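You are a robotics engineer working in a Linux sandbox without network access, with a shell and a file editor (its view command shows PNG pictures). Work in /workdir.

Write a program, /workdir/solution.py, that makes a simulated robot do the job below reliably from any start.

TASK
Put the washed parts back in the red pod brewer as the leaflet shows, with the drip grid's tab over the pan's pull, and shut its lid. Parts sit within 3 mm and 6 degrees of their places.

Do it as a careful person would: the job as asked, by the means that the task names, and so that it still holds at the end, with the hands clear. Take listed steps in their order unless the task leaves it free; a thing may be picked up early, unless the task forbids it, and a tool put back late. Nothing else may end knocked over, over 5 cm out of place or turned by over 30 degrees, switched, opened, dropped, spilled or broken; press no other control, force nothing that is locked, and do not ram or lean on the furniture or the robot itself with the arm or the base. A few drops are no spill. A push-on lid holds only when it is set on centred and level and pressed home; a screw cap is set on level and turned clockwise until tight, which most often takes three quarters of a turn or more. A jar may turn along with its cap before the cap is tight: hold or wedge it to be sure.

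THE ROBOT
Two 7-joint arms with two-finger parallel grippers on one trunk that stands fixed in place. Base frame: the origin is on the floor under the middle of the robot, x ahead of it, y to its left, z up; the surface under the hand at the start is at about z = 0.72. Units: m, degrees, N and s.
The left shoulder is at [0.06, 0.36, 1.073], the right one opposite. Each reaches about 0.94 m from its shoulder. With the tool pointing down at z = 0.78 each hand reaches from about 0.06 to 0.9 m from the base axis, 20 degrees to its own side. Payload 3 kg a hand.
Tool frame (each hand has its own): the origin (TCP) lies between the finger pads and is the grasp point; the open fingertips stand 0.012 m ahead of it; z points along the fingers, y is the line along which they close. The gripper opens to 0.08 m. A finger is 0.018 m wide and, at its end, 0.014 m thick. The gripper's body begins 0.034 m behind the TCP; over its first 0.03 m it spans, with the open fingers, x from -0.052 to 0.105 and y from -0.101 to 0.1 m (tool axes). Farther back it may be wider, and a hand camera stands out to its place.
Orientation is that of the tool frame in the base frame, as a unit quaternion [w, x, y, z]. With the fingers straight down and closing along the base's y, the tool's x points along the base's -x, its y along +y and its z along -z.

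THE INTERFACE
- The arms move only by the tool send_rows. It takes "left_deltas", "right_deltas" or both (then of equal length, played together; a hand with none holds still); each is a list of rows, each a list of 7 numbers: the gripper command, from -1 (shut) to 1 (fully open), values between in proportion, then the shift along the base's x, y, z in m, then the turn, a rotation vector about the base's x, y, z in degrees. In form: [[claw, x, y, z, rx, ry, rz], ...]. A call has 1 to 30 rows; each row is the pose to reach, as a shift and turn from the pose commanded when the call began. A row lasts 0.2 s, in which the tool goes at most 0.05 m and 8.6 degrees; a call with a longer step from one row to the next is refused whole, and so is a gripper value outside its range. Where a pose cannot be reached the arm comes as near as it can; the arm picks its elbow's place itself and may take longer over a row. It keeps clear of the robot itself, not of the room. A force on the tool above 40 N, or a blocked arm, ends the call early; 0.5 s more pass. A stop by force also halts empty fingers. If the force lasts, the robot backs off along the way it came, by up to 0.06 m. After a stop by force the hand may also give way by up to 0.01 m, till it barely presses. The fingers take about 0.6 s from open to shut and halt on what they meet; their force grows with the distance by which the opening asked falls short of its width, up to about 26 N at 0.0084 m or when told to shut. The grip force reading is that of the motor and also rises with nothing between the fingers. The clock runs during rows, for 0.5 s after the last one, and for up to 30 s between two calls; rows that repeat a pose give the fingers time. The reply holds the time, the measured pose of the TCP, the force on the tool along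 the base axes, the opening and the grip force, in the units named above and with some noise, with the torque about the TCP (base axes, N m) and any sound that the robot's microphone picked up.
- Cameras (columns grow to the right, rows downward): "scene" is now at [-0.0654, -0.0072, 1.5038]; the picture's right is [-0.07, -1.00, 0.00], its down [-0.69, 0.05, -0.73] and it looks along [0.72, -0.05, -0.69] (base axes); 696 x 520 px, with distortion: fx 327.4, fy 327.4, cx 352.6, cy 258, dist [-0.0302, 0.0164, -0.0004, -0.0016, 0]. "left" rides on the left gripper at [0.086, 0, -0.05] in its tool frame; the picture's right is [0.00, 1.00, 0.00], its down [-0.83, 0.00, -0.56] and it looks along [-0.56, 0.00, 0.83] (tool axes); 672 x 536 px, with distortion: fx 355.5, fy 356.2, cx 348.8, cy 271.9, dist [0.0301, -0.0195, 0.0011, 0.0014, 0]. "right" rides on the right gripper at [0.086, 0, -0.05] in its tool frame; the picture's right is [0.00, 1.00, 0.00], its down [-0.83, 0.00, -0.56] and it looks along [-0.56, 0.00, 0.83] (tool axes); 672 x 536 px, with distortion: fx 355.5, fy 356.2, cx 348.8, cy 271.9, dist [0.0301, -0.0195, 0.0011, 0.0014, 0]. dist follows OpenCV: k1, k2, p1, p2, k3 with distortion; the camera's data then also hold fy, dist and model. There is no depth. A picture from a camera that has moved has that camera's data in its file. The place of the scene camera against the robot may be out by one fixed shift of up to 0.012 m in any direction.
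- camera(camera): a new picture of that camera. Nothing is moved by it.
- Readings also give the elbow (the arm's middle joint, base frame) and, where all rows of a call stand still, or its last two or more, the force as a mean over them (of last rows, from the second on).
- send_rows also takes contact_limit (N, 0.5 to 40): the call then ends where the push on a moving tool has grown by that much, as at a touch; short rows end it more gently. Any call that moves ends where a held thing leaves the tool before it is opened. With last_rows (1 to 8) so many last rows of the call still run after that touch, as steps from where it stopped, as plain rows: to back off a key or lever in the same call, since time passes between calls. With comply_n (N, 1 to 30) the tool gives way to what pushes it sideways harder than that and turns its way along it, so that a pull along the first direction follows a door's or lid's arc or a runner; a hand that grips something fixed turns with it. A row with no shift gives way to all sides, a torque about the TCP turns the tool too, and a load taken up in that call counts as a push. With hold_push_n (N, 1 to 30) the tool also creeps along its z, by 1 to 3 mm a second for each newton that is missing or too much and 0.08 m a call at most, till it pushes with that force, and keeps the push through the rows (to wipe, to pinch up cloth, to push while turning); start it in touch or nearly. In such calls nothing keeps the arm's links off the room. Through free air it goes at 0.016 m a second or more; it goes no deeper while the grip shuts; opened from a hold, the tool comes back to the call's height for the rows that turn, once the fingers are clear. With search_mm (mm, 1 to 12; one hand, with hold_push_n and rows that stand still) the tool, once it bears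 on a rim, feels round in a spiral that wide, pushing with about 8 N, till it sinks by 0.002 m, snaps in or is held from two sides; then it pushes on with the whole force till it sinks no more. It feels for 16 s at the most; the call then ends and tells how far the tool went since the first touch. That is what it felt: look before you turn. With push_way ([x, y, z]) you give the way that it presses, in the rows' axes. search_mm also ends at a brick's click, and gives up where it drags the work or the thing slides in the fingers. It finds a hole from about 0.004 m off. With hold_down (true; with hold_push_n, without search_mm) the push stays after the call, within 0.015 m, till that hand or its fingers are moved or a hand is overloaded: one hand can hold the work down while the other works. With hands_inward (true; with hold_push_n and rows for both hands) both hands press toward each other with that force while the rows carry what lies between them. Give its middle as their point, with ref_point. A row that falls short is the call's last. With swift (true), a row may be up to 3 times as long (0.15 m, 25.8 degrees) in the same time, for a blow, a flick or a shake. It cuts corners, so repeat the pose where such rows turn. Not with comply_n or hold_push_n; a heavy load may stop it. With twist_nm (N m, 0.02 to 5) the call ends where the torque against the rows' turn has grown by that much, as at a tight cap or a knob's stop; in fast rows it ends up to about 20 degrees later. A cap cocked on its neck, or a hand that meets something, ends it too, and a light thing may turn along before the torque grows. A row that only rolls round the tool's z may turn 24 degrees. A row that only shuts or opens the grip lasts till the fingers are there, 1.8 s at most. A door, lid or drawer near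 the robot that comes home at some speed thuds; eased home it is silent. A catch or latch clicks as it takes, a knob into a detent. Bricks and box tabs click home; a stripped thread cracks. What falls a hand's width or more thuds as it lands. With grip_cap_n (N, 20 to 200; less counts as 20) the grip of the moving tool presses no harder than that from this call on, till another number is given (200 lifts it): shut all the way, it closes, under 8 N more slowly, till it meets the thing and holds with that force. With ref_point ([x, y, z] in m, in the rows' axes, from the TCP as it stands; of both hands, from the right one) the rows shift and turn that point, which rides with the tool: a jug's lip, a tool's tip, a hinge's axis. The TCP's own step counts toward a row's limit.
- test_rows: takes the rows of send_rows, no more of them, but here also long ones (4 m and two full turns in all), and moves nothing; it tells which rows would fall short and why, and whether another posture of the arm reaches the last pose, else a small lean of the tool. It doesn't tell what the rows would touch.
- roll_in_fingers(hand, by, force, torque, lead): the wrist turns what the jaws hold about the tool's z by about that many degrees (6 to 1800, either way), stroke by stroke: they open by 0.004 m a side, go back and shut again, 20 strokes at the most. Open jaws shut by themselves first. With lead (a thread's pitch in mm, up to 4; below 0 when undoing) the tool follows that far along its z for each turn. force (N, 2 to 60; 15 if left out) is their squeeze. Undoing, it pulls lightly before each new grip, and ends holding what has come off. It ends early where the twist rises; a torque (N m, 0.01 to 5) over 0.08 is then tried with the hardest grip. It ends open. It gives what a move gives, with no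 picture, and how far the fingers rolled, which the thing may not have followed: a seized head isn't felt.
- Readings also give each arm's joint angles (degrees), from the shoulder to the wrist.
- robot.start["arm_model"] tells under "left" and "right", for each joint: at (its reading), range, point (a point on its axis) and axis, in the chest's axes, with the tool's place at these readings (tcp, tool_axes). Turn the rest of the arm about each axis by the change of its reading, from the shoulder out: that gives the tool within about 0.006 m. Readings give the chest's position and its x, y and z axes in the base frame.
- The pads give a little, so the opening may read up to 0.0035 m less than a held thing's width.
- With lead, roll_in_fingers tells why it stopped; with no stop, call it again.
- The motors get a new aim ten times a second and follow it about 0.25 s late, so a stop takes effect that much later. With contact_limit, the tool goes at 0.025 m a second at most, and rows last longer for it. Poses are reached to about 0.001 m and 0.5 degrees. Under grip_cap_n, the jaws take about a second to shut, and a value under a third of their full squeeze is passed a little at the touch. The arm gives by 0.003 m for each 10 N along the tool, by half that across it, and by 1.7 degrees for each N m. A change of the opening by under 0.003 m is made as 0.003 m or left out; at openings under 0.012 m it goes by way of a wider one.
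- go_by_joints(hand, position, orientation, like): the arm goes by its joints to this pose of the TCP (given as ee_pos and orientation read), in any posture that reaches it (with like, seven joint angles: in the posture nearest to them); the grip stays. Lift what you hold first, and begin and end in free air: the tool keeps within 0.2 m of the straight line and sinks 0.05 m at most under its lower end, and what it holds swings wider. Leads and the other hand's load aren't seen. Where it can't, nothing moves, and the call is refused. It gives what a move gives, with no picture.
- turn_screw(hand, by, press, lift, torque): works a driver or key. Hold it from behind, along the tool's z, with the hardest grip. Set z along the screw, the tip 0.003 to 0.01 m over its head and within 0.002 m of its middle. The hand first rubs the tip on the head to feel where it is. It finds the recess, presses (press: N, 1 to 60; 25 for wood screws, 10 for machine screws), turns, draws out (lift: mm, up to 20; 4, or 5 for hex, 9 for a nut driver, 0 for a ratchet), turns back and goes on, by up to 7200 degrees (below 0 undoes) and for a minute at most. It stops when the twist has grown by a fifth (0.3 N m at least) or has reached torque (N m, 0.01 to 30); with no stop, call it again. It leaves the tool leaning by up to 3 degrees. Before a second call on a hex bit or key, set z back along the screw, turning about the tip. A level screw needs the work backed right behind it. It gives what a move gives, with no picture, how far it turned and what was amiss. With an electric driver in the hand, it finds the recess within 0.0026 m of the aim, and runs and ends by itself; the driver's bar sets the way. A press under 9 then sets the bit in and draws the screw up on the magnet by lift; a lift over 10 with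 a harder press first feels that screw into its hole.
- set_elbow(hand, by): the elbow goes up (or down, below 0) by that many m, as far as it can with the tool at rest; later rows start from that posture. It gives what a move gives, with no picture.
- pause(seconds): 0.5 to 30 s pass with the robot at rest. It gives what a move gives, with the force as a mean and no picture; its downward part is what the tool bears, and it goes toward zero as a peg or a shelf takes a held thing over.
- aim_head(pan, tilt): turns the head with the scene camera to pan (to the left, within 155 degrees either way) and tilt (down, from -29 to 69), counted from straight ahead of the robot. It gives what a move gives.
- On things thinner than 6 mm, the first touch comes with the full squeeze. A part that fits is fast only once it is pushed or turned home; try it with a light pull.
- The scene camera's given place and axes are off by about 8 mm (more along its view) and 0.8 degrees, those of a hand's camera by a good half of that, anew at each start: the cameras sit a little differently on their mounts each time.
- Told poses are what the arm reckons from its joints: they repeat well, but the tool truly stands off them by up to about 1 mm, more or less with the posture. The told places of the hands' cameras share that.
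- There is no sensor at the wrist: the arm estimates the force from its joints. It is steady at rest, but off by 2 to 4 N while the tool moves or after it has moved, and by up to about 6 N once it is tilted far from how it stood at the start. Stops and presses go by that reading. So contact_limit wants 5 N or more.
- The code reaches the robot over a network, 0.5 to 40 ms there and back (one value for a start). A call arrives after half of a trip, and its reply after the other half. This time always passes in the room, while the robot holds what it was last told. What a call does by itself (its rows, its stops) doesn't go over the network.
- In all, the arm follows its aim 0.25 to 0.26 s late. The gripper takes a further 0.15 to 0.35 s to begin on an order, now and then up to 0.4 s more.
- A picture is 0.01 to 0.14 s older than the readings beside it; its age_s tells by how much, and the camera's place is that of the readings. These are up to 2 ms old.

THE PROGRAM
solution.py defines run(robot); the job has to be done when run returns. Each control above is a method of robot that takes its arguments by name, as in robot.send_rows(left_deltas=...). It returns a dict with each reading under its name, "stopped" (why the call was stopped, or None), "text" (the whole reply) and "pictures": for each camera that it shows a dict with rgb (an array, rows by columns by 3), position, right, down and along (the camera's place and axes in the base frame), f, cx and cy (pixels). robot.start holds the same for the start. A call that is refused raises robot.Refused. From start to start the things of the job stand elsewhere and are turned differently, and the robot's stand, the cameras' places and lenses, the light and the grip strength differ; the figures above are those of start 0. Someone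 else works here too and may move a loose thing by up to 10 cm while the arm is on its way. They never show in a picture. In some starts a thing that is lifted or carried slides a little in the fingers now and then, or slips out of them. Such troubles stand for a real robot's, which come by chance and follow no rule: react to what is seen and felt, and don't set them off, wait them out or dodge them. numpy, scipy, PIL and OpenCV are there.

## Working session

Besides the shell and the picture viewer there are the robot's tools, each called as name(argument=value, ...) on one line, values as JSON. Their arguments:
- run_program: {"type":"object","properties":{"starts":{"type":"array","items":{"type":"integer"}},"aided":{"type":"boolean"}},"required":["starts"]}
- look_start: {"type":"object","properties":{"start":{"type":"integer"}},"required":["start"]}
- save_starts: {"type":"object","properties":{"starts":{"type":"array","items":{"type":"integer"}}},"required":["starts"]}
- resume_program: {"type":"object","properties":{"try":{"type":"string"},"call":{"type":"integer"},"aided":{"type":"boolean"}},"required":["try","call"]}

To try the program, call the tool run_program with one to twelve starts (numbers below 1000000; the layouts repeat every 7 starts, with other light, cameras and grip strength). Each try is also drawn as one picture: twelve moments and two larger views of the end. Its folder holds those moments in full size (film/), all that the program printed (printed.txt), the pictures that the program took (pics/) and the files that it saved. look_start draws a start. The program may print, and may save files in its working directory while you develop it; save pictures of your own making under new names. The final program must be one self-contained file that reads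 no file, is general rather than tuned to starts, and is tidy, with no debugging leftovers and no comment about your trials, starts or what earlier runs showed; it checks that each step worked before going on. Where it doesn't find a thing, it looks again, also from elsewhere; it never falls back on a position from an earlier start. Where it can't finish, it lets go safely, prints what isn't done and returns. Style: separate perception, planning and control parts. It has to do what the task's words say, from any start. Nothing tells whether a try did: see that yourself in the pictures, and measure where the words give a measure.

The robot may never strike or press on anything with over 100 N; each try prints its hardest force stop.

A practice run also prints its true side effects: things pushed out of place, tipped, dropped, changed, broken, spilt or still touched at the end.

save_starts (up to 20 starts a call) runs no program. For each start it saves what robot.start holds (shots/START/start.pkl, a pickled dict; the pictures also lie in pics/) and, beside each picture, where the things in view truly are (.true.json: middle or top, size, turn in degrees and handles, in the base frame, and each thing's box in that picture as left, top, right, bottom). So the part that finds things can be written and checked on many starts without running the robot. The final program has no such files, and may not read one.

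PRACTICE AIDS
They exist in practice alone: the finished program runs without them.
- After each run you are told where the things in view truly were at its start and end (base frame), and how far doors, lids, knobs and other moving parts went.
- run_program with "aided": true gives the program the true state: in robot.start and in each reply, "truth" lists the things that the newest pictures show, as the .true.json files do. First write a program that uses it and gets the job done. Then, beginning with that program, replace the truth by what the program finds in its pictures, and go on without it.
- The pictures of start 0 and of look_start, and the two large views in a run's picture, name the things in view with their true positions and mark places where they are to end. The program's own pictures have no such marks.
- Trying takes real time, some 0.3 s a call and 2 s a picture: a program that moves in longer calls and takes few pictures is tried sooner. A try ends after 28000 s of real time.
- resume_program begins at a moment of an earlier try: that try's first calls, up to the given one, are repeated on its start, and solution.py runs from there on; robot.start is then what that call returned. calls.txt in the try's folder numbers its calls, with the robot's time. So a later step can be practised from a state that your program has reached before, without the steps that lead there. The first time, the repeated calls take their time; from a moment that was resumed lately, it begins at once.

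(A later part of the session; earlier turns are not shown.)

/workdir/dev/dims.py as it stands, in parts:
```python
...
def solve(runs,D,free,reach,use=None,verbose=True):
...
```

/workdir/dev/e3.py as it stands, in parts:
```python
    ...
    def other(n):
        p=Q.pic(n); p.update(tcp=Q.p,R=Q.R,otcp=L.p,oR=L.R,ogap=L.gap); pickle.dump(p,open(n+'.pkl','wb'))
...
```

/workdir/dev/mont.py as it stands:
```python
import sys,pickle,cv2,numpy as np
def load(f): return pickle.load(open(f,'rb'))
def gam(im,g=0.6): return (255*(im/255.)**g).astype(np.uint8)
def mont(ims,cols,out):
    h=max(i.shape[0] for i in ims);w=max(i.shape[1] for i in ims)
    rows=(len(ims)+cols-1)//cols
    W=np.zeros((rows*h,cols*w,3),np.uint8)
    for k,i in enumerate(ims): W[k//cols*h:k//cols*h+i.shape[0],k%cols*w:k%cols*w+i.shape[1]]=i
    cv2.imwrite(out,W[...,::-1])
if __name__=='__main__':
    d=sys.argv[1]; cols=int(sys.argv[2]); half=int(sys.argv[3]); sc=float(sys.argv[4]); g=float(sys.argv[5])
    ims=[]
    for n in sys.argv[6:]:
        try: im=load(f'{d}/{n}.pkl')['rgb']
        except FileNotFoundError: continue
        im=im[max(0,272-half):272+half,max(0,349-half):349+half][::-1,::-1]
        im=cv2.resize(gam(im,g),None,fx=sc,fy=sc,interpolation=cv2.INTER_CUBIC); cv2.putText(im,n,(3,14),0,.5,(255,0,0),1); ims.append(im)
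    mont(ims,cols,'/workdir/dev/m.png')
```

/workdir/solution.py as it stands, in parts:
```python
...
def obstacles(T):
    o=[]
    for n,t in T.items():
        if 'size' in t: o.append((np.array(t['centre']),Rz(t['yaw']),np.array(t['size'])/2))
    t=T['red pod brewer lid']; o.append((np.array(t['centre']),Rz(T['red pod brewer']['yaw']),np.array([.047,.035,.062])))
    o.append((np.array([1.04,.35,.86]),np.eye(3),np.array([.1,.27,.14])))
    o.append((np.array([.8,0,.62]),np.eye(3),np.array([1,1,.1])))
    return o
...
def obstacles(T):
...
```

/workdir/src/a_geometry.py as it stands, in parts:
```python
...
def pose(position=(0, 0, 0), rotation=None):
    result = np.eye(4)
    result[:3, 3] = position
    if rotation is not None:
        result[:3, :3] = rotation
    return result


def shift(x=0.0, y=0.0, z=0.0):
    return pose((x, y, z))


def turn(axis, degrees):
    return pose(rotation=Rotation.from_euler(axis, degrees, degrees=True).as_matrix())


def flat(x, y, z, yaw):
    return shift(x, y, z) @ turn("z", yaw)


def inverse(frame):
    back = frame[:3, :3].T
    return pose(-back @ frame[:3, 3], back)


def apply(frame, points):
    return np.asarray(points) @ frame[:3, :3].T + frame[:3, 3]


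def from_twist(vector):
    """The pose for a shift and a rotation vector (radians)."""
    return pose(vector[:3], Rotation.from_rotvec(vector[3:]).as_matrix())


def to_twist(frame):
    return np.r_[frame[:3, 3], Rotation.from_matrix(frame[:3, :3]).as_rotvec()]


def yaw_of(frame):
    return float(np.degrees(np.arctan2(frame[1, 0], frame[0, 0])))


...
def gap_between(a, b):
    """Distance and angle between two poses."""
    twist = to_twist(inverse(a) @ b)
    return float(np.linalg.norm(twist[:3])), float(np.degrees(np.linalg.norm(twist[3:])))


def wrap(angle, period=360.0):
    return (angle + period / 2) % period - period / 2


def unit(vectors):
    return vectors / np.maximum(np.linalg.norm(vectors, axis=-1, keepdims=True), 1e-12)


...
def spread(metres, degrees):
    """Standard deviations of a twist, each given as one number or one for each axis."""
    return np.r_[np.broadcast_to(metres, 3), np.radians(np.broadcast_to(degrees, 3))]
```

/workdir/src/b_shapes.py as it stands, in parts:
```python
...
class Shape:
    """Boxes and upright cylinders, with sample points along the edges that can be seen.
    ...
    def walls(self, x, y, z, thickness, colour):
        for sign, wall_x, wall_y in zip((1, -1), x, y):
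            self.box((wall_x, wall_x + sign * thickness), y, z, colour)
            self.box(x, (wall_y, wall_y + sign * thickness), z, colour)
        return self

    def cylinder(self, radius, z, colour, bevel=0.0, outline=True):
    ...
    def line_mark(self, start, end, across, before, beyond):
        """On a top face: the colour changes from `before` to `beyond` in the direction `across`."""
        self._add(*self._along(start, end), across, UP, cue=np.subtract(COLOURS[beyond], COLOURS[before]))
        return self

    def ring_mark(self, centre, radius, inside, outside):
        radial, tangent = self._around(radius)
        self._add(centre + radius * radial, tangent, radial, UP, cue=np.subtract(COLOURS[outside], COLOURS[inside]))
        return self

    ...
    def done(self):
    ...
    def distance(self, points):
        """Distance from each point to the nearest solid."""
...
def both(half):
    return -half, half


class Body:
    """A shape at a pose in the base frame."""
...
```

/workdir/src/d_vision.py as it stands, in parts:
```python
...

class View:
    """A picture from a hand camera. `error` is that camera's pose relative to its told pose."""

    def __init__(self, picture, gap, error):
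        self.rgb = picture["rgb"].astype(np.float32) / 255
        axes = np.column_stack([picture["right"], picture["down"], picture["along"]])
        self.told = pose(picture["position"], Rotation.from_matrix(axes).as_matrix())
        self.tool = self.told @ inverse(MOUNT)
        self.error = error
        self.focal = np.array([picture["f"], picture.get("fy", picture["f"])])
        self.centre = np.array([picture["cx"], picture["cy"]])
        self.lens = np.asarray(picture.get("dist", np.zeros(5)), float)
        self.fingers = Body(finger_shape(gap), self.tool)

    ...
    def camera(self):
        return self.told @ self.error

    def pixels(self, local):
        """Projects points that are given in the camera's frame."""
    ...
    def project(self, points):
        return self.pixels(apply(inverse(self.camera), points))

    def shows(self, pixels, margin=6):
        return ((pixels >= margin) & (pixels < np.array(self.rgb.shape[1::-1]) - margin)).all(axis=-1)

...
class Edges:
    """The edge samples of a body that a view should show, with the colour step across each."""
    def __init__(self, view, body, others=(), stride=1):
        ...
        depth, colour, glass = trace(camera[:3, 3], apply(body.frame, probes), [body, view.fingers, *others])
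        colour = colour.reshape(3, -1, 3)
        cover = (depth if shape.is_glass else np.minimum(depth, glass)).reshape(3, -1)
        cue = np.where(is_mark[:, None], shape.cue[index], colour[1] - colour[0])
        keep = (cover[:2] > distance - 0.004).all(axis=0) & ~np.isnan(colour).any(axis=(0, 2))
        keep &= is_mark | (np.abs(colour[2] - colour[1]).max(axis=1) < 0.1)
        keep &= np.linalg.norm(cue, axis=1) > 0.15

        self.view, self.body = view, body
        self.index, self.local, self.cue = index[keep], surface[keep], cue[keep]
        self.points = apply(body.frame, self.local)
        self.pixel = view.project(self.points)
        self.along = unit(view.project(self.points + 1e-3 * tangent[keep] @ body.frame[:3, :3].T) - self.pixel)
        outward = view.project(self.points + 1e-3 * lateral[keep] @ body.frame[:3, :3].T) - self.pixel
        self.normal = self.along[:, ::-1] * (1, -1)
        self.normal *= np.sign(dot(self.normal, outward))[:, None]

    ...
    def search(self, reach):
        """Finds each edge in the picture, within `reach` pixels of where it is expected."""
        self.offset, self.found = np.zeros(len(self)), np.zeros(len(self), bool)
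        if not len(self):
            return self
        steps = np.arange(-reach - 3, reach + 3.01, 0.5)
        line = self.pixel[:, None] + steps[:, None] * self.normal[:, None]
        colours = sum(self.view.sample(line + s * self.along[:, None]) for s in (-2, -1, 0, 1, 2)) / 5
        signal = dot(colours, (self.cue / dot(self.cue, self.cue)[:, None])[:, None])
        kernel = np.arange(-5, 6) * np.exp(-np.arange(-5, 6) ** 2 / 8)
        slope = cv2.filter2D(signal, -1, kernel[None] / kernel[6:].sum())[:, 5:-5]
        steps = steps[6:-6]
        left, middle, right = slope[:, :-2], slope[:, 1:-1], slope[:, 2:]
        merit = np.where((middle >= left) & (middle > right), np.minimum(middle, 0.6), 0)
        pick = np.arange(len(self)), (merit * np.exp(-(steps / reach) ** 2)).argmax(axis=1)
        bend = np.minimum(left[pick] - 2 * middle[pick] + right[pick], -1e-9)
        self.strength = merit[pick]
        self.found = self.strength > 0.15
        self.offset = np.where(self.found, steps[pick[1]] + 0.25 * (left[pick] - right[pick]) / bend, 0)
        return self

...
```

```bash
cd /workdir; cat > src/c_parts.py <<'E'
# Each thing's frame has its origin under its middle, x toward the brewer's back, y to its left.

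def brewer_shape():
    shape = Shape(0.005)
    shape.box(both(0.1047), both(0.0557), (0, 0.012), "black", 0.0035)                # base
    shape.box((0.0011, 0.1017), both(0.0497), (0.003, 0.1997), "red", 0.0075)         # column
    shape.box((-0.0768, 0.006), both(0.0449), (0.1482, 0.1997), "red")                # head
    shape.box((-0.0729, 0.002), both(0.0403), (0.141, 0.1482), "black")
    shape.ring_mark((-0.0351, 0, 0.1997), 0.0258, "black", "red")                     # well
    for sign in (1, -1):
        shape.box((-0.0926, 0.001), (sign * 0.049, sign * 0.0534), (0.012, 0.0217), "black", 0.001)    # rail
        shape.box((0.0094, 0.0244), (sign * 0.0334, sign * 0.0408), (0.1997, 0.2258), "red", 0.002)    # hinge
    shape.box((-0.0187, 0.0988), (-0.1277, -0.05), (0, 0.012), "black", 0.0035)       # tank seat
    return shape.walls((-0.0152, 0.0952), (-0.1242, -0.0633), (0.012, 0.0252), 0.0022, "black").done()


def lid_shape():
    """In the hinge's frame, shut."""
    shape = Shape().box((-0.0943, -0.0148), both(0.0451), (-0.0193, 0.0052), "black", 0.0025)
    shape.box((-0.016, -0.0036), both(0.0451), (-0.001, 0.0052), "black", outline=False)
    return shape.box((-0.1162, -0.0943), both(0.0218), (-0.0021, 0.0045), "steel", 0.002).done()


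def pan_shape():
    shape = Shape().walls(both(0.0546), both(0.0472), (0, 0.0254), 0.0023, "black")
    shape.box(both(0.0546), both(0.0472), (0, 0.002), "black", outline=False)
    return shape.box((-0.0796, -0.0526), both(0.0154), (0.0079, 0.0236), "black", 0.003).done()


def grid_shape():
    shape = Shape().box(both(0.0514), both(0.0437), (0, 0.0028), "steel")
    shape.box((-0.0505, -0.0455), both(0.016), (0.0028, 0.0195), "steel", 0.001)
    for y, (sign, x) in itertools.product(np.linspace(-0.035, 0.035, 8), ((-1, -0.040), (1, 0.045))):
        side = y + sign * 0.0017
        shape.line_mark((-0.040, side, 0.0028), (0.045, side, 0.0028), (0, sign, 0), "shade", "steel")
        shape.line_mark((x, y - 0.0017, 0.0028), (x, y + 0.0017, 0.0028), (sign, 0, 0), "shade", "steel")
    return shape.done()


def tank_shape():
    return Shape().box(both(0.0517), both(0.027), (0, 0.1621), "glass", 0.004).done()


def filter_shape():
    shape = Shape(0.002).cylinder(0.0161, (0, 0.012), "cream", 0.002).cylinder(0.0161, (0.012, 0.0268), "black")
    shape.cylinder(0.0161, (0.0268, 0.0472), "cream", 0.006).cylinder(0.0049, (0.0472, 0.1253), "blue")
    return shape.cylinder(0.010, (0.1253, 0.1461), "blue", 0.002).done()


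def cover_shape():
    shape = Shape().box(both(0.0527), both(0.0278), (0.007, 0.0123), "black", 0.0025)
    shape.box(both(0.047), both(0.021), (0, 0.007), "black")
    return shape.box(both(0.0237), both(0.0055), (0.009, 0.027), "black", 0.002).done()


def holder_shape():
    shape = Shape(0.002).cylinder(0.0254, (0, 0.0641), "cream", 0.0006)
    return shape.ring_mark((0, 0, 0.0641), 0.0213, "shade", "cream").done()


BRIGHTNESS, BLUENESS = (0.3, 0.5, 0.2), (-1.0, 0.0, 1.0)


class Kind:
    """How a thing looks. Its edges show in `channel`, a mix of log colours, with at least `contrast`.

    It looks the same after a turn of `period` degrees (0: after any turn).
    """

    def __init__(self, name, shape, period, channel, contrast):
        self.name, self.shape, self.period, self.channel, self.contrast = name, shape, period, channel, contrast


BREWER = Kind("brewer", brewer_shape(), 360, BRIGHTNESS, 0.5)
PAN = Kind("drip pan", pan_shape(), 360, BRIGHTNESS, 0.6)
GRID = Kind("drip grid", grid_shape(), 360, BRIGHTNESS, 0.12)
TANK = Kind("water tank", tank_shape(), 180, BLUENESS, 0.10)
FILTER = Kind("water filter", filter_shape(), 0, BLUENESS, 0.4)
COVER = Kind("tank cover", cover_shape(), 180, BRIGHTNESS, 0.6)
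HOLDER = Kind("pod holder", holder_shape(), 0, BRIGHTNESS, 0.25)
LID = Kind("lid", lid_shape(), 360, BRIGHTNESS, 0.3)

HINGE = shift(0.017, 0, 0.219)
LID_OPEN = 105.0


E
python3 - <<'E'
s=open('/workdir/src/d_vision.py').read()
s=s.replace('''class View:
    """A picture from a hand camera. `error` is that camera's pose relative to its told pose."""

    def __init__(self, picture, gap, error):''','''class Calibration:
    """A hand camera's pose relative to its told pose, and the pixels by which bright bleeds into dark."""

    def __init__(self):
        self.error, self.bleed = np.eye(4), 0.3


class View:
    """A picture from a hand camera."""

    def __init__(self, picture, gap, calibration):''').replace("        self.error = error\n","        self.calibration = calibration\n").replace("self.told @ self.error","self.told @ self.calibration.error")
s=s.replace('''        self.offset = np.where(self.found, steps[pick[1]] + 0.25 * (left[pick] - right[pick]) / bend, 0)
''','''        self.offset = steps[pick[1]] + 0.25 * (left[pick] - right[pick]) / bend
        self.offset += self.view.calibration.bleed * self.polarity
''').replace('''        self.points = apply(body.frame, self.local)
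''','''        self.polarity = np.sign(self.cue.sum(axis=1)) * ~is_mark[keep]
        self.points = apply(body.frame, self.local)
''').replace('''        self.strength = merit[pick]
        self.found = self.strength > 0.15
''','''        self.found = merit[pick] > 0.15
''').replace("        self.view, self.body = view, body\n","        self.view = view\n")
open('/workdir/src/d_vision.py','w').write(s)
E
cat > src/e_locate.py <<'E'
# ======================================================================================
# Perception: finding and fitting poses
# ======================================================================================

ON_TABLE = spread((0.02, 0.02, 0.0005), (0.1, 0.1, 20))
IN_FINGERS = spread((0.005, 0.001, 0.005), (1.0, 10, 1.0))
ANYHOW = spread(0.005, 5)
STEADY = spread(0.0007, 0.12)


class Unknown:
    """A body whose pose is to be fitted, and how far it may shift along and turn about an anchor's axes."""

    def __init__(self, body, sigma, anchor=None):
        self.body, self.sigma = body, sigma
        self.anchor = body.frame.copy() if anchor is None else anchor
        self.mounted = inverse(self.anchor) @ body.frame
        self.twist = np.zeros(6)

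    def advance(self, step):
        self.twist += step
        self.body.frame = self.anchor @ from_twist(self.twist) @ self.mounted


def twist_columns(edges, gradient, frame):
    return np.hstack([gradient @ frame[:3, :3], np.cross(edges.points - frame[:3, 3], gradient) @ frame[:3, :3]])


def fit(views, unknowns, scenery, reaches=(5, 3, 2.5), calibration=None):
    """Moves the unknown bodies, and corrects `calibration` if given, till model and picture edges meet."""
    bodies = [u.body for u in unknowns] + list(scenery)
    for reach in reaches:
        sigma, value = [u.sigma for u in unknowns], [u.twist for u in unknowns]
        if calibration is not None:
            sigma += [spread(0.005, 0.5), [0.15]]
            value += [to_twist(calibration.error), [calibration.bleed - 0.3]]
        weight, value = np.concatenate(sigma) ** -2.0, np.concatenate(value)
        rows, offsets = [], []
        for view, (k, unknown) in itertools.product(views, enumerate(unknowns)):
            edges = Edges(view, unknown.body, [b for b in bodies if b is not unknown.body]).search(reach)
            gradient, row = edges.gradient(), np.zeros((len(edges), len(value)))
            row[:, 6 * k:6 * k + 6] = twist_columns(edges, gradient, unknown.anchor @ shift(*unknown.twist[:3]))
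            if calibration is not None:
                row[:, -7:-1], row[:, -1] = -twist_columns(edges, gradient, view.camera), -edges.polarity
            rows.append(row[edges.found])
            offsets.append(edges.offset[edges.found])
        rows, offsets, step = np.vstack(rows), np.concatenate(offsets), np.zeros(len(value))
        for scale in np.geomspace(reach / 2, max(reach / 8, 0.4), 6):
            weighted = rows.T / (1 + ((offsets - rows @ step) / scale) ** 2)
            step = np.linalg.solve(weighted @ rows + np.diag(weight), weighted @ offsets - weight * value)
        for k, unknown in enumerate(unknowns):
            unknown.advance(step[6 * k:6 * k + 6])
        if calibration is not None:
            calibration.error = calibration.error @ from_twist(step[-7:-1])
            calibration.bleed += step[-1]


def support(views, body, scenery):
    """The share of the body's expected edges that the pictures bear out."""
    searched = [Edges(view, body, [b for b in scenery if b is not body]).search(2.5) for view in views]
    agreeing = sum(np.sum(e.found & (np.abs(e.offset) < 1.0)) for e in searched)
    return float(agreeing / max(sum(len(e) for e in searched), 0.08 * len(body.shape.point)))


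class Matcher:
    """Scores many poses of a thing at once, by edges of the right slant within `slack` pixels."""

    BINS = 16

    def __init__(self, view, kind, slack):
        self.view, self.kind = view, kind
        image = np.log(cv2.GaussianBlur(view.rgb, (0, 0), 1.0) + 0.06) @ np.float32(kind.channel)
        dx, dy = (cv2.Sobel(image, cv2.CV_32F, *order) / 2.5 for order in ((1, 0), (0, 1)))
        strength = np.clip(np.hypot(dx, dy) / kind.contrast * 1.5 - 0.5, 0, 1)
        slant = np.arctan2(dy, dx)
        disc = cv2.getStructuringElement(cv2.MORPH_ELLIPSE, (2 * slack + 1, 2 * slack + 1))
        layers = []
        for angle in 2 * np.pi * np.arange(self.BINS) / self.BINS:
            layer = strength * (np.cos(slant - angle) > 0.92)
            layers.append(cv2.GaussianBlur(cv2.dilate(layer.astype(np.float32), disc), (0, 0), slack / 2))
        self.layers = np.pad(np.array(layers), ((0, 0), (1, 1), (1, 1)))

    def best(self, frame, shifts, scenery=(), stride=1):
        """The score and pose of the best among the given base-frame shifts of `frame`."""
        edges = Edges(self.view, Body(self.kind.shape, frame), scenery, stride)
        rise = edges.cue @ self.kind.channel
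        used = np.abs(rise) > 0.08
        normal = edges.normal[used] * np.sign(rise[used, None])
        bins = np.round(np.arctan2(normal[:, 1], normal[:, 0]) * self.BINS / (2 * np.pi)).astype(int) % self.BINS
        camera = self.view.camera
        local = apply(inverse(camera), edges.points[used]) + (shifts @ camera[:3, :3])[:, None]
        pixel = np.clip(self.view.pixels(local.astype(np.float32)) + 1.5, 0, np.array(self.layers.shape[:0:-1]) - 1)
        scores = self.layers[bins, pixel[..., 1].astype(int), pixel[..., 0].astype(int)].sum(axis=1)
        scores /= max(used.sum(), 0.06 * len(self.kind.shape.point) / stride) + 3
        return float(scores.max()), pose(shifts[scores.argmax()]) @ frame


def lattice(extent, step, first=(1, 0, 0), second=(0, 1, 0)):
    ticks = np.arange(-extent, extent + 1e-9, step)
    return (ticks[:, None, None] * np.array(first) + ticks[:, None] * np.array(second)).reshape(-1, 3)


def leading(scored, count, apart):
    """The best poses that lie at least `apart` or 25 degrees from each other."""
    chosen = []
    for _, frame in sorted(scored, key=lambda entry: -entry[0]):
        if all(d > apart or a > 25 for d, a in (gap_between(frame, other) for other in chosen)):
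            chosen.append(frame)
        if len(chosen) == count:
            break
    return chosen


def refine_on_table(view, kind, guesses, scenery, extent=0.012):
    """The support and pose of the best fit near any of the guesses."""
    matcher, results = Matcher(view, kind, 2), [(0.0, None)]
    for guess in guesses:
        turns = np.arange(-9, 10, 3) if kind.period else [0]
        scored = [matcher.best(guess @ turn("z", a), lattice(extent, 0.002), scenery) for a in turns]
        for frame in leading(scored, 2, 0.005):
            body = Body(kind.shape, frame)
            fit([view], [Unknown(body, ON_TABLE)], scenery, (6, 4, 3, 2.5))
            results.append((support([view], body, scenery), body.frame))
    return max(results, key=lambda entry: entry[0])


def find_on_table(view, kind, height, scenery, area):
    """Searches the part of the table in `area` (x and y limits) for an upright thing."""
    matcher, cell = Matcher(view, kind, 4), 0.08
    stride = len(kind.shape.point) // 350 + 1
    yaws = np.arange(-kind.period / 2, kind.period / 2, 12) if kind.period else [0]
    scored = []
    for x, y in itertools.product(*(np.arange(low + cell / 2, high + cell / 2, cell) for low, high in area)):
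        if view.shows(view.project(np.array([x, y, height])), -20):
            scored += [matcher.best(flat(x, y, height, yaw), lattice(cell / 2, 0.008), (), stride) for yaw in yaws]
    middle = kind.shape.high.max(axis=0) * UP / 2
    scored = [entry for entry in sorted(scored, key=lambda entry: -entry[0])[:80]
              if all(b.shape.distance(apply(inverse(b.frame) @ entry[1], [middle]))[0] > 0.012 for b in scenery)]
    return refine_on_table(view, kind, leading(scored, 5, 0.02), scenery)


E
cat > dev/core.py <<'E'
import sys,glob,pickle,json,os,time
sys.path.insert(0,'/workdir/dev')
for f in sorted(glob.glob('/workdir/src/[a-y]_*.py')): exec(compile(open(f).read(),f,'exec'))
from mont import mont,gam
KINDS={'red pod brewer':BREWER,'pod holder':HOLDER,'slim water tank':TANK,'water filter':FILTER,'tank cover':COVER,'black drip pan':PAN,'drip grid':GRID}
OFF={BREWER:(0,.036),PAN:(.0125,0)}
def true_frames(things):
    return {KINDS[t['name']]:flat(*t['centre'][:2],t['foot_top_z'][0],t['yaw']+90)@shift(*OFF.get(KINDS[t['name']],(0,0))) for t in things if t['name'] in KINDS}
def draw(view,edges,sc=2,g=.7,h=260):
    im=cv2.resize(gam((view.rgb*255).astype(np.uint8),g),None,fx=sc,fy=sc,interpolation=cv2.INTER_CUBIC)
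    for e in edges:
        for i,p in enumerate(e.pixel):
            q=(p+.5)*sc-.5; ok=e.found[i] and abs(e.offset[i])<1
            cv2.circle(im,tuple(np.round(q*8).astype(int)),10,(0,255,0) if ok else ((255,255,0) if e.found[i] else (255,0,255)),-1,cv2.LINE_AA,3)
    if h:
        P=np.vstack([e.pixel for e in edges]); c=(P.min(0)+P.max(0))/2*sc
        c=np.clip(c,h,np.array(im.shape[1::-1])-h).astype(int); im=im[c[1]-h:c[1]+h,c[0]-h:c[0]+h]
    return np.ascontiguousarray(im[::-1,::-1])
E
cat > dev/t_detect.py <<'E'
from core import *
for s in map(int,sys.argv[1:]):
    d=pickle.load(open(f'/workdir/shots/{s}/start.pkl','rb')); F=true_frames(json.load(open(f'/workdir/shots/{s}/pics/000_scene.true.json'))['things']+json.load(open(f'/workdir/shots/{s}/pics/000_left.true.json'))['things'])
    out=f'{s}:'
    for h,kinds,area in (('left',[BREWER,PAN,HOLDER,GRID],((.52,1.0),(-.16,.48))),('right',[BREWER,TANK,FILTER,COVER],((.52,1.0),(-.56,.08)))):
        v=View(d['pictures'][h],.08,Calibration()); sc=[]
        for k in kinds:
            t=time.time(); q,f=find_on_table(v,k,.72,sc,area)
            e=np.linalg.norm((f-F[k])[:3,3])*1000 if f is not None else -1; a=wrap(yaw_of(f)-yaw_of(F[k]),k.period) if k.period and f is not None else 0
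            out+=f' {k.name.split()[-1]} {q:.2f}/{e:.0f}/{a:.0f}'+('!' if e>15 or abs(a)>5 else '')+f'({time.time()-t:.0f}s)'
            sc.append(Body(k.shape,F[k]))
            if k is BREWER: sc.append(Body(LID.shape,F[k]@HINGE@turn('y',105)))
    print(out,flush=True)
E
cd dev; export OMP_NUM_THREADS=1 OPENBLAS_NUM_THREADS=1; (python3 t_detect.py 0 1 2 3 4 5 6 > o1.txt 2>&1 & python3 t_detect.py 7 8 9 10 11 12 13 > o2.txt 2>&1; wait); cat o1.txt o2.txt
```

```text
0: brewer 0.87/4/-1(3s) pan 1.00/4/-1(3s) holder 1.00/4/0(0s) grid 0.96/4/-1(4s) brewer 0.60/3/-1(3s) tank 0.00/-1/0(1s) filter 0.92/1/0(0s) cover 1.00/1/-1(1s)
1: brewer 0.91/3/-0(3s) pan 0.94/4/0(3s) holder 1.00/2/0(0s) grid 0.98/4/0(4s) brewer 0.47/2/1(3s) tank 0.76/8/-2(2s) filter 0.83/3/0(1s) cover 0.97/5/-0(1s)
2: brewer 0.73/5/0(3s) pan 0.94/2/-0(3s) holder 1.00/5/0(0s) grid 0.94/1/-0(4s) brewer 0.72/5/1(3s) tank 0.80/2/2(2s) filter 0.92/2/0(0s) cover 1.00/1/1(1s)
3: brewer 0.87/3/-0(3s) pan 0.99/3/-0(3s) holder 1.00/1/0(0s) grid 0.54/1/4(4s) brewer 0.40/6/1(3s) tank 0.70/1/-3(2s) filter 0.87/3/0(0s) cover 1.00/4/0(1s)
4: brewer 0.88/8/-0(3s) pan 0.75/6/-0(3s) holder 1.00/6/0(0s) grid 0.96/5/-1(4s) brewer 0.54/8/-0(3s) tank 0.79/17/-3!(2s) filter 0.93/9/0(0s) cover 1.00/15/1(1s)
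5: brewer 0.65/4/-0(3s) pan 0.66/4/0(3s) holder 1.00/4/0(0s) grid 0.99/2/0(4s) brewer 0.84/9/-0(3s) tank 0.87/9/-0(1s) filter 0.97/8/0(0s) cover 1.00/8/-0(1s)
6: brewer 0.86/3/0(3s) pan 0.99/3/-1(3s) holder 1.00/3/0(0s) grid 0.93/3/-0(5s) brewer 0.95/5/1(4s) tank 0.78/5/-0(2s) filter 0.72/5/0(0s) cover 0.82/4/1(1s)
7: brewer 0.42/13/0(3s) pan 0.66/8/-0(3s) holder 1.00/10/0(0s) grid 0.89/10/-1(4s) brewer 0.85/2/-0(3s) tank 0.91/2/-1(2s) filter 1.00/2/0(0s) cover 1.00/1/-0(1s)
8: brewer 0.93/3/-0(3s) pan 0.96/5/0(3s) holder 1.00/3/0(0s) grid 0.97/6/0(4s) brewer 0.83/2/-0(3s) tank 0.98/3/-0(2s) filter 1.00/2/0(0s) cover 1.00/2/-0(1s)
9: brewer 0.94/4/-0(4s) pan 0.78/5/-0(3s) holder 1.00/4/0(0s) grid 0.50/10/-5!(4s) brewer 0.66/2/1(3s) tank 0.90/4/1(2s) filter 0.97/1/0(0s) cover 1.00/2/0(1s)
10: brewer 0.87/2/-1(3s) pan 1.00/3/-0(3s) holder 1.00/1/0(0s) grid 0.55/2/2(4s) brewer 0.78/6/0(3s) tank 0.71/398/72!(1s) filter 0.91/5/0(0s) cover 1.00/8/0(1s)
11: brewer 0.62/1/-1(3s) pan 0.70/342/-86!(3s) holder 0.97/5/0(0s) grid 0.89/8/-1(4s) brewer 0.79/6/0(3s) tank 0.97/2/-1(2s) filter 1.00/5/0(0s) cover 1.00/4/1(1s)
12: brewer 0.95/3/0(3s) pan 0.91/2/0(3s) holder 1.00/2/0(0s) grid 0.98/3/0(4s) brewer 0.87/8/1(3s) tank 0.92/8/0(2s) filter 0.79/6/0(0s) cover 0.99/8/0(1s)
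13: brewer 0.98/3/0(3s) pan 1.00/3/-0(2s) holder 1.00/3/0(0s) grid 0.98/2/-0(4s) brewer 0.51/5/-0(3s) tank 0.65/26/44!(2s) filter 0.72/3/0(0s) cover 0.76/2/-0(1s)
```

```bash
cd /workdir; cat > src/f_plan.py <<'E'
# ======================================================================================
# Planning
# ======================================================================================

FINGERS_DOWN = turn("y", 180)
SHOULDERS = {"left": np.array([0.06, 0.36, 1.073]), "right": np.array([0.06, -0.36, 1.073])}
WRIST_TURNS = {"left": (-150, 95), "right": (-95, 150)}     # headings, from the arm's own direction
WRIST_REACH = (0.25, 0.713)


def tool_pose(position, heading, lean):
    """Fingers down and leaning forward by `lean`, with the camera trailing behind `heading`."""
    return flat(*position, heading) @ turn("y", -lean) @ FINGERS_DOWN


def looking_at(target, distance, heading, lean):
    """The tool pose from which its camera has `target` in the middle of the picture."""
    camera = tool_pose((0, 0, 0), heading, lean) @ MOUNT
    return pose(target - distance * camera[:3, 2], camera[:3, :3]) @ inverse(MOUNT)


def bearing(side, tool):
    offset = tool[:3, 3] - SHOULDERS[side]
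    return np.degrees(np.arctan2(offset[1], offset[0]))


def heading_of(side, tool):
    """The tool's heading, counted so that the wrist never has to pass its stop."""
    middle = bearing(side, tool) + np.mean(WRIST_TURNS[side])
    return middle + wrap(np.degrees(np.arctan2(-tool[0, 1], tool[1, 1])) - middle)


def wrist_of(side, tool):
    axis, flange = tool[:3, 2], apply(tool, (0, 0, -0.207))
    toward = SHOULDERS[side] - flange
    return flange + 0.088 * unit(toward - dot(toward, axis) * axis)


def reachable(side, tool):
    stretch = np.linalg.norm(wrist_of(side, tool) - SHOULDERS[side])
    low, high = WRIST_TURNS[side]
    return WRIST_REACH[0] < stretch < WRIST_REACH[1] and low < heading_of(side, tool) - bearing(side, tool) < high


def between(side, start, end, shares):
    """Tool poses on the straight way, with the wrist turning the way round that it can."""
    first, last = heading_of(side, start), heading_of(side, end)
    leaning = (turn("z", -first) @ start)[:3, :3]
    change = Rotation.from_matrix((turn("z", -last) @ end)[:3, :3] @ leaning.T).as_rotvec()
    return [flat(*(start[:3, 3] + s * (end[:3, 3] - start[:3, 3])), first + s * (last - first))
            @ from_twist(np.r_[0, 0, 0, s * change]) @ pose(rotation=leaning) for s in shares]


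def span(side, start, end):
    """The distance and the angle that the tool covers on the straight way."""
    turned = heading_of(side, end) - heading_of(side, start)
    return gap_between(start, end)[0], abs(turned) + gap_between(turn("z", turned) @ start, end)[1]


def hand_shape(gap):
    shape = Shape(0.007)
    for sign in (1, -1):
        for width, inner, outer, z in ((0.009, 0, 0.014, (-0.008, 0.012)), (0.010, 0.004, 0.021, (-0.020, -0.008)),
                                       (0.011, 0.010, 0.027, (-0.034, -0.020))):
            shape.box(both(width), (sign * (gap / 2 + inner), sign * (gap / 2 + outer)), z, "robot")
    shape.box(both(0.021), both(0.102), (-0.125, -0.034), "robot")
    shape.box((-0.052, -0.02), both(0.018), (-0.085, -0.045), "robot")
    shape.box((0.02, 0.08), both(0.007), (-0.10, -0.065), "robot")          # camera bracket
    shape.box((0.072, 0.106), both(0.016), (-0.085, -0.050), "robot")       # camera
    shape.box(both(0.035), (0, 0.097), (-0.16, -0.112), "robot")
    return shape.cylinder(0.047, (-0.31, -0.105), "robot").done()


def nearest(body, other, horizon):
    """How near one body's edges come to another's solids, up to `horizon`."""
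    edge = ~body.shape.is_mark
    points, radius = apply(inverse(other.frame) @ body.frame, body.shape.point[edge]), body.shape.radius[edge]
    reach = (horizon + radius)[:, None]
    close = ((points > other.shape.low.min(axis=0) - reach) & (points < other.shape.high.max(axis=0) + reach))
    close = close.all(axis=1)
    return np.min(other.shape.distance(points[close]) - radius[close], initial=horizon)


def distance_between(a, b, horizon=0.03):
    return min(nearest(a, b, horizon), nearest(b, a, horizon))


def lowest(body):
    shape = body.shape
    upright = shape.side == 0
    return np.min(apply(body.frame, shape.point[upright])[:, 2] - shape.radius[upright])


class Space:
    """The room that one hand has, with what it carries (a body in the tool frame), among obstacles."""

    def __init__(self, side, gap, obstacles, table, load=None):
        self.side, self.obstacles, self.table = side, obstacles, table
        self.moving = [Body(hand_shape(gap), np.eye(4))] + ([load] if load else [])

    def clearance(self, tool):
        if not reachable(self.side, tool):
            return -1.0
        bodies = [Body(b.shape, tool @ b.frame) for b in self.moving]
        wrist = wrist_of(self.side, tool)
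        room = [lowest(b) - self.table + 0.004 for b in bodies] + [wrist[2] - self.table - 0.08]
        for obstacle in self.obstacles:
            room += [distance_between(b, obstacle) for b in bodies]
            room.append(obstacle.shape.distance(apply(inverse(obstacle.frame), [wrist]))[0] - 0.08)
        return min(room)

    def way_is_clear(self, start, end, margin):
        distance, angle = span(self.side, start, end)
        shares = np.linspace(0, 1, int(distance / 0.015 + angle / 6) + 2)
        coarse_first = np.concatenate([shares[4::8], shares[::8], shares[2::4], shares[1::2]])
        return all(self.clearance(between(self.side, start, end, [s])[0]) >= margin for s in coarse_first)

    def route(self, start, goal, margin=0.018):
        """Waypoints of a short and low way to `goal`, or None."""
        margin = max(min(margin, 0.8 * self.clearance(start), 0.8 * self.clearance(goal)), 0.001)
        heights = np.sort([start[2, 3], goal[2, 3]])
        options = []
        for height in (heights[0], *(heights[1] + np.array([0, 0.03, 0.06, 0.1, 0.15, 0.21, 0.28, 0.36]))):
            a, b = (shift(z=max(height - end[2, 3], 0)) @ end for end in (start, goal))
            ways = [[a, b]]
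            for x, y, share in itertools.product((0, -0.06, -0.12, -0.2), (0, -0.08, 0.08), (0.1, 0.5, 0.9)):
                ways.append([a, shift(x, y) @ between(self.side, a, b, [share])[0], b])
            for way in ways:
                way = [start, *way, goal]
                length = np.linalg.norm(np.diff([w[:3, 3] for w in way], axis=0), axis=1).sum()
                options.append((length + 0.03 * len(way), way))
        known = {}

        def leg_is_clear(a, b):
            key = a.tobytes() + b.tobytes()
            if key not in known:
                known[key] = np.allclose(a, b) or self.way_is_clear(a, b, margin)
            return known[key]

        for _, way in sorted(options, key=lambda option: option[0]):
            if all(leg_is_clear(a, b) for a, b in zip(way, way[1:])):
                return [b for a, b in zip(way, way[1:]) if not np.allclose(a, b)]
        return None


class Grip:
    """A way to hold a part: the grasp point and heading in its frame, the width there, and leans to try."""

    def __init__(self, point, heading, width, leans, spare=0.016):
        self.point, self.heading, self.width, self.leans = point, heading, width, leans
        self.opening = min(width + spare, 0.08)

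    def tool(self, lean):
        return tool_pose(self.point, self.heading, lean)


class Step:
    """One step of the leaflet: a part, its place in the brewer's frame and how it goes in.

    `entry` is the part's offset from its place where it is lined up, just clear of the opening.
    """

    def __init__(self, kind, side, place, entry, grip, other_grips=()):
        self.kind, self.side, self.place, self.entry = kind, side, shift(*place), np.array(entry, float)
        self.grip, self.other_grips = grip, other_grips


STEPS = [
    Step(PAN, "left", (-0.0538, 0, 0.012), (-0.04, 0, 0.015),
         Grip((-0.069, 0, 0.0185), 0, 0.031, (18, 12, 24, 30))),
    Step(GRID, "left", (-0.0538, 0, 0.033), (0, 0, 0.009),
         Grip((-0.048, 0, 0.0205), 0, 0.032, (30, 27)),
         [Grip((-0.048, 0, 0.0185), heading, 0.005, (0, 15, -15)) for heading in (90, -90)]),
    Step(TANK, "right", (0.040, -0.0936, 0.012), (0, 0, 0.018),
         Grip((-0.0503, 0, 0.146), 90, 0.003, (15, 20, 12), 0.024)),
    Step(FILTER, "right", (0.040, -0.0936, 0.015), (0, 0, 0.166),
         Grip((0, 0, 0.140), 90, 0.020, (15, 12, 18))),
    Step(COVER, "right", (0.040, -0.0936, 0.167), (0, 0, 0.012),
         Grip((0, 0, 0.0295), 90, 0.047, (18, 24, 30, 34))),
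    Step(HOLDER, "left", (-0.0351, 0, 0.1482), (0, 0, 0.057),
         Grip((0, 0, 0.064), 0, 0.051, (15, 20))),
]
STAND_OFF = shift(z=0.055)


def equivalents(kind, frame):
    """The frames that describe the same upright part."""
    return [frame @ turn("z", a) for a in np.arange(0, 360, kind.period or 15)]


def choose_grip(side, kind, frame, grips, obstacles, table):
    """The grip with the most room, as (grip, part frame, tool pose), or None."""
    options = []
    for grip in grips:
        space = Space(side, grip.opening, obstacles, table)
        for (rank, lean), same in itertools.product(enumerate(grip.leans), equivalents(kind, frame)):
            tool = same @ grip.tool(lean)
            space.table = table - 0.02
            room = min(space.clearance(shift(z=z) @ tool) for z in (0, 0.02, 0.04, STAND_OFF[2, 3]))
            if room > 0.005:
                awkward = abs(heading_of(side, tool) - grip.heading / 2)
                options.append((min(room, 0.015) - 0.001 * rank - 2e-5 * awkward, grip, same, tool))
    return max(options, key=lambda option: option[0])[1:] if options else None


E
cat > src/g_control.py <<'E'
# ======================================================================================
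# Control
# ======================================================================================

class Trouble(Exception):
    """A step did not go as planned."""


class Arm:
    """One arm with its gripper and camera."""

    def __init__(self, robot, side):
        self.robot, self.side = robot, side
        self.calibration = Calibration()
        self._read(robot.start)
        self.claw = float(np.clip(self.gap / 0.04 - 1, -1, 1))

    def _read(self, reply):
        w, x, y, z = reply[f"{self.side}_orientation"]
        self.tool = pose(reply[f"{self.side}_ee_pos"], Rotation.from_quat([x, y, z, w]).as_matrix())
        self.gap = reply[f"{self.side}_finger_gap"]
        self.force = np.array(reply[f"{self.side}_contact_force"])
        return reply

    def _send(self, poses, **limits):
        """Plays tool poses as rows; returns why the call stopped, if it did."""
        rows = []
        for target in poses:
            turned = Rotation.from_matrix(target[:3, :3] @ self.tool[:3, :3].T).as_rotvec(degrees=True)
            rows.append([float(v) for v in (self.claw, *(target[:3, 3] - self.tool[:3, 3]), *turned)])
        return self._read(self.robot.send_rows(**{f"{self.side}_deltas": rows}, **limits))["stopped"]

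    def look(self):
        reply = self._read(self.robot.camera(camera=self.side))
        view = View(reply["pictures"][self.side], self.gap, self.calibration)
        self.tool = view.tool
        return view

    def set_opening(self, width):
        self.claw = float(np.clip(width / 0.04 - 1, -1, 1))
        self._send([self.tool] * 5)

    def move(self, target, pace=1.0):
        """Goes straight through free air, easing in and out."""
        for _ in range(3):
            distance, angle = span(self.side, self.tool, target)
            count = int(max(distance / 0.028, angle / 5) / pace) + 2
            if count > 28:
                self.move(between(self.side, self.tool, target, [0.5])[0], pace)
                return self.move(target, pace)
            shares = (1 - np.cos(np.linspace(0, np.pi, count + 1)[1:])) / 2
            stopped = self._send(between(self.side, self.tool, target, [*shares, 1]))
            if stopped:
                raise Trouble(f"the {self.side} arm stopped: {stopped}")
            distance, angle = gap_between(self.tool, target)
            if distance < 0.003 and angle < 1.5:
                return None
        raise Trouble(f"the {self.side} arm fell short")

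    def feel(self, offset, limit=6.0):
        """Shifts slowly by `offset`; returns True if it met something on the way."""
        count = int(np.clip(np.linalg.norm(offset) / 0.003, 1, 28))
        steps = [pose(np.asarray(offset) * (i + 1) / count) @ self.tool for i in range(count)]
        return bool(self._send(steps + steps[-1:], contact_limit=limit))


E
cat > src/h_job.py <<'E'
# ======================================================================================
# The job
# ======================================================================================

TABLE_HEIGHT = 0.72
AREAS = {"left": ((0.52, 1.0), (-0.16, 0.48)), "right": ((0.52, 1.0), (-0.56, 0.08))}
OUTWARD = {"left": 1, "right": -1}


class Job:
    def __init__(self, robot):
        self.arms = {side: Arm(robot, side) for side in OUTWARD}
        self.table = TABLE_HEIGHT
        self.bodies = {}

    def scenery(self, *without):
        bodies = [body for kind, body in self.bodies.items() if kind not in without]
        if BREWER in self.bodies:
            bodies.append(Body(LID.shape, self.bodies[BREWER].frame @ HINGE @ turn("y", LID_OPEN)))
        return bodies

    def travel(self, arm, goal, held=None, pace=1.0):
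        load = Body(held.shape, inverse(arm.tool) @ self.bodies[held].frame) if held else None
        way = Space(arm.side, arm.gap, self.scenery(held), self.table, load).route(arm.tool, goal)
        if way is None:
            raise Trouble("no free way")
        for waypoint in way:
            arm.move(waypoint, pace)
        if held:
            self.bodies[held].frame = arm.tool @ load.frame

    def overview(self, side):
        return tool_pose((0.58, 0.26 * OUTWARD[side], 1.09), 0, -8)

    def park(self, arm):
        self.travel(arm, tool_pose((0.42, 0.38 * OUTWARD[arm.side], 1.08), 0, 0))

    def survey(self, arm):
        arm.move(shift(z=max(0, 1.09 - arm.tool[2, 3])) @ arm.tool)
        arm.move(self.overview(arm.side))
        view = arm.look()
        if BREWER not in self.bodies:
            quality, frame = find_on_table(view, BREWER, self.table, [], ((0.58, 0.86), (-0.2, 0.16)))
            self.bodies[BREWER] = Body(BREWER.shape, frame)
            print('brewer', quality)
        brewer = self.bodies[BREWER]
        views = [view]
        out = OUTWARD[arm.side]
        for distance, heading, lean in ((0.33, -80, 8), (0.30, -45, 28), (0.33, 0, 12), (0.40, -25, -8)):
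            target = looking_at(apply(brewer.frame, (0, 0, 0.11)), distance, yaw_of(brewer.frame) + heading * out, lean)
            self.travel(arm, target)
            views.append(arm.look())
        first = arm.side == 'left'
        unknown = Unknown(brewer, spread((0.02, 0.02, 0.003), (0.1, 0.1, 5)))
        fit(views, [unknown], self.scenery(BREWER), (18, 12, 8, 5, 3, 2.5), arm.calibration)
        print('calib', [round(support([v], brewer, self.scenery()), 2) for v in views], np.round(to_twist(arm.calibration.error) * ([1e3] * 3 + [57.3] * 3), 2), arm.calibration.bleed, brewer.frame[:3, 3], yaw_of(brewer.frame))
        self.table = brewer.frame[2, 3]

    def find_parts(self, arm, kinds):
        self.travel(arm, self.overview(arm.side))
        view = arm.look()
        for kind in kinds:
            self.bodies.pop(kind, None)
        for kind in kinds:
            quality, frame = find_on_table(view, kind, self.table, self.scenery(), AREAS[arm.side])
            print('found', kind.name, round(quality, 2), None if frame is None else (np.round(frame[:3, 3], 4), round(yaw_of(frame), 1)))
            if quality > 0.6:
                self.bodies[kind] = Body(kind.shape, frame)

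    def pick(self, arm, kind, grips):
        body = self.bodies[kind]
        for _ in range(3):
            choice = choose_grip(arm.side, kind, body.frame, grips, self.scenery(kind), self.table)
            if choice is None:
                raise Trouble("no grip")
            grip, body.frame, tool = choice
            local = inverse(body.frame) @ tool
            self.travel(arm, STAND_OFF @ tool)
            view = arm.look()
            quality, frame = refine_on_table(view, kind, [body.frame], self.scenery(kind))
            print('close look', kind.name, round(quality, 2), frame is not None and np.round(to_twist(inverse(body.frame) @ frame) * ([1e3] * 3 + [57.3] * 3), 1))
            if quality < 0.6:
                raise Trouble("the part is gone")
            body.frame = frame
            break
        tool = body.frame @ local
        arm.set_opening(grip.opening)
        arm.move(shift(z=0.035) @ tool)
        if arm.feel(tool[:3, 3] - arm.tool[:3, 3]):
            raise Trouble("touched")
        hold = inverse(arm.tool) @ body.frame
        arm.set_opening(0)
        print('gap', arm.gap, 'wanted', grip.width)
        if abs(arm.gap - grip.width) > 0.005:
            raise Trouble("missed")
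        arm.move(shift(z=0.025) @ arm.tool, 0.3)
        body.frame = arm.tool @ hold
        self.measure(arm, kind)

    def measure(self, arm, kind):
        body, brewer = self.bodies[kind], self.bodies[BREWER]
        hold = inverse(arm.tool) @ body.frame
        view = arm.look()
        body.frame = view.tool @ hold
        others = self.scenery(kind)
        matcher = Matcher(view, kind, 2)
        shifts = lattice(0.008, 0.001, view.tool[:3, 0], view.tool[:3, 2])
        scored = [matcher.best(view.tool @ turn("y", a) @ hold, shifts, others) for a in np.arange(-12, 12.1, 1.5)]
        results = []
        for frame in [body.frame] + leading(scored, 2, 0.003):
            trial = Body(kind.shape, frame)
            fit([view], [Unknown(trial, IN_FINGERS, view.tool)], others, (8, 5, 3, 2.5))
            results.append((support([view], trial, others), trial.frame))
        quality, body.frame = max(results, key=lambda r: r[0])
        before = brewer.frame.copy()
        fit([view], [Unknown(brewer, STEADY)], self.scenery(BREWER), (5, 3, 2.5))
        F = [1e3] * 3 + [57.3] * 3
        print('held', kind.name, [round(r[0], 2) for r in results], 'slip', np.round(to_twist(inverse(view.tool) @ body.frame @ inverse(hold)) * F, 1), 'brewer', round(support([view], brewer, self.scenery()), 2), np.round(to_twist(inverse(before) @ brewer.frame) * F, 1),
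              'at', np.round(to_twist(inverse(brewer.frame) @ body.frame) * F, 1))
        return view

    def carry(self, arm, kind, offset, limit=None):
        body = self.bodies[kind]
        hold = inverse(arm.tool) @ body.frame
        met = arm.feel(offset, limit) if limit else arm.move(pose(offset) @ arm.tool, 0.4)
        body.frame = arm.tool @ hold
        return met

    def line_up(self, arm, kind, target):
        body = self.bodies[kind]
        for _ in range(6):
            self.measure(arm, kind)
            goal = self.bodies[BREWER].frame @ target
            hold = inverse(arm.tool) @ body.frame
            error = to_twist(inverse(goal) @ body.frame)
            turned = np.degrees(np.linalg.norm(error[3:5] if kind.period == 0 else error[3:])) > 0.5
            if not turned and np.linalg.norm(error[:2]) < 0.0004 and abs(error[2]) < 0.001:
                return
            arm.move(goal @ inverse(hold) if turned else pose(goal[:3, 3] - body.frame[:3, 3]) @ arm.tool)
            body.frame = arm.tool @ hold

    def insert(self, arm, step):
        kind, body, brewer = step.kind, self.bodies[step.kind], self.bodies[BREWER]
        entry = pose(step.entry) @ step.place
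        hold = inverse(arm.tool) @ body.frame
        self.travel(arm, brewer.frame @ shift(z=0.012) @ entry @ inverse(hold), kind, 0.6)
        self.line_up(arm, kind, entry)
        stages = {PAN: [(-0.04, 0, 0.0005), (0.003, 0, 0.0005)], FILTER: [(0, 0, 0.09), (0, 0, 0.02), (0, 0, -0.003)]}.get(kind, [(0, 0, -0.003)])
        for stage in stages:
            goal = brewer.frame @ shift(*stage) @ step.place
            met = self.carry(arm, kind, goal[:3, 3] - body.frame[:3, 3], 6)
            print('stage', stage, met, arm.force, np.round(to_twist(inverse(brewer.frame @ step.place) @ body.frame)[:3] * 1e3, 1))
            self.measure(arm, kind)
        arm.set_opening(step.grip.opening - 0.004)
        arm.move(arm.tool @ shift(z=-0.05), 0.5)
        view = arm.look()
        fit([view], [Unknown(body, ANYHOW), Unknown(brewer, STEADY)], self.scenery(kind, BREWER), (8, 5, 3, 2.5))
        print('placed', kind.name, round(support([view], body, self.scenery()), 2), np.round(to_twist(inverse(brewer.frame) @ body.frame) * ([1e3] * 3 + [57.3] * 3), 1))

    def run(self):
        left, right = self.arms["left"], self.arms["right"]
        right.move(shift(z=max(0, 1.09 - right.tool[2, 3])) @ right.tool)
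        self.park(right)
        self.survey(left)
        self.find_parts(left, [PAN, HOLDER, GRID])
        self.park(left)
        self.survey(right)
        self.find_parts(right, [FILTER, COVER, TANK])
        for step in STEPS:
            arm = self.arms[step.side]
            other = left if arm is right else right
            self.park(other)
            try:
                self.pick(arm, step.kind, [step.grip])
                self.insert(arm, step)
            except (Trouble, KeyError) as trouble:
                print('TROUBLE', step.kind.name, trouble)
                arm.set_opening(step.grip.opening)
                arm.move(shift(z=0.05) @ arm.tool)
        self.park(left)


def run(robot):
    Job(robot).run()
E
cat > dev/hook.py <<'E'


# ---- development only ----
import pickle as _pk, builtins as _bi, time as _tm
np.set_printoptions(suppress=True, linewidth=200)
_n=[0]; _look=Arm.look; _JOB=[None]; _init=Job.__init__
def _newinit(self,robot): _init(self,robot); _JOB[0]=self
Job.__init__=_newinit
def _newlook(self):
    v=_look(self); _n[0]+=1; J=_JOB[0]
    _pk.dump(dict(rgb=np.round(v.rgb*255).astype(np.uint8),position=v.told[:3,3],right=v.told[:3,0],down=v.told[:3,1],along=v.told[:3,2],f=v.focal[0],fy=v.focal[1],cx=v.centre[0],cy=v.centre[1],dist=v.lens,gap=self.gap,side=self.side,error=self.calibration.error,bleed=self.calibration.bleed,table=J.table,bodies={k.name:b.frame for k,b in J.bodies.items()}),open(f'v{_n[0]:03d}.pkl','wb'))
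    _bi.print(f'[v{_n[0]} t={self._t:.0f}]',end=' '); return v
Arm.look=_newlook
_rd=Arm._read
def _newread(self,reply):
    self._t=reply['time_s']
    if reply.get('stopped') and 'contact' not in str(reply['stopped']) : _bi.print('<<stop',self._t,reply['stopped'],'>>')
    snd=[l for l in reply.get('text','').split('\n') if 'sound' in l or 'heard' in l]
    if snd: _bi.print('<<',self._t,snd,'>>')
    return _rd(self,reply)
Arm._read=_newread
E
cat > dev/build.sh <<'E'
cd /workdir; cat src/[a-y]_*.py > solution.py; [ "$1" = final ] || cat dev/hook.py $1 >> solution.py; python3 -m py_compile solution.py; rm -rf __pycache__
E
bash dev/build.sh
```

```text
(no output)
```

run_program(starts=[1], aided=true)

```text
start 1: the program crashed; ended at 6 s after 5 calls; force stops 0; side effects: none; picture: runs/007_start1/film.png
truly, at the start (base frame, m): red pod brewer middle [0.728, -0.026, 0.833], turned -96.0 degrees; pod holder middle [0.601, 0.131, 0.752], turned -106.0 degrees; slim water tank middle [0.862, -0.385, 0.8], turned -93.0 degrees; water filter middle [0.625, -0.242, 0.793], turned -53.0 degrees; tank cover middle [0.739, -0.252, 0.733], turned 19.0 degrees; black drip pan middle [0.672, 0.265, 0.733], turned -47.0 degrees; drip grid middle [0.841, 0.191, 0.73], turned -114.0 degrees; red pod brewer lid middle [0.762, 0.007, 0.992], turned to 105.0 degrees (shut 0.0, open 105.0)
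truly, at the end (base frame, m): red pod brewer middle [0.728, -0.026, 0.833], turned -96.0 degrees; pod holder middle [0.601, 0.131, 0.752], turned -106.0 degrees; slim water tank middle [0.862, -0.385, 0.8], turned -93.0 degrees; water filter middle [0.625, -0.242, 0.793], turned -53.0 degrees; tank cover middle [0.739, -0.252, 0.733], turned 19.0 degrees; black drip pan middle [0.672, 0.265, 0.733], turned -47.0 degrees; drip grid middle [0.841, 0.191, 0.73], turned -114.0 degrees; red pod brewer lid middle [0.762, 0.007, 0.992], turned to 105.0 degrees (shut 0.0, open 105.0)
truly, parts that move: red pod brewer lid turns from 0 (shut) to 105 (open) degrees: 105 at the start, 105 to 105 on the way, 105 at the end
Traceback (most recent call last):
  File "solution.py", line 1048, in run
    Job(robot).run()
    ~~~~~~~~~~~~~~^^
  File "solution.py", line 1028, in run
    self.survey(left)
    ~~~~~~~~~~~^^^^^^
  File "solution.py", line 905, in survey
    view = arm.look()
  File "solution.py", line 1058, in _newlook
    v=_look(self); _n[0]+=1; J=_JOB[0]
  File "solution.py", line 832, in look
    reply = self._read(self.robot.camera(camera=self.side))
  File "solution.py", line 1064, in _newread
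    self._t=reply['time_s']
            ~~~~~^^^^^^^^^^
KeyError: 'time_s'
```

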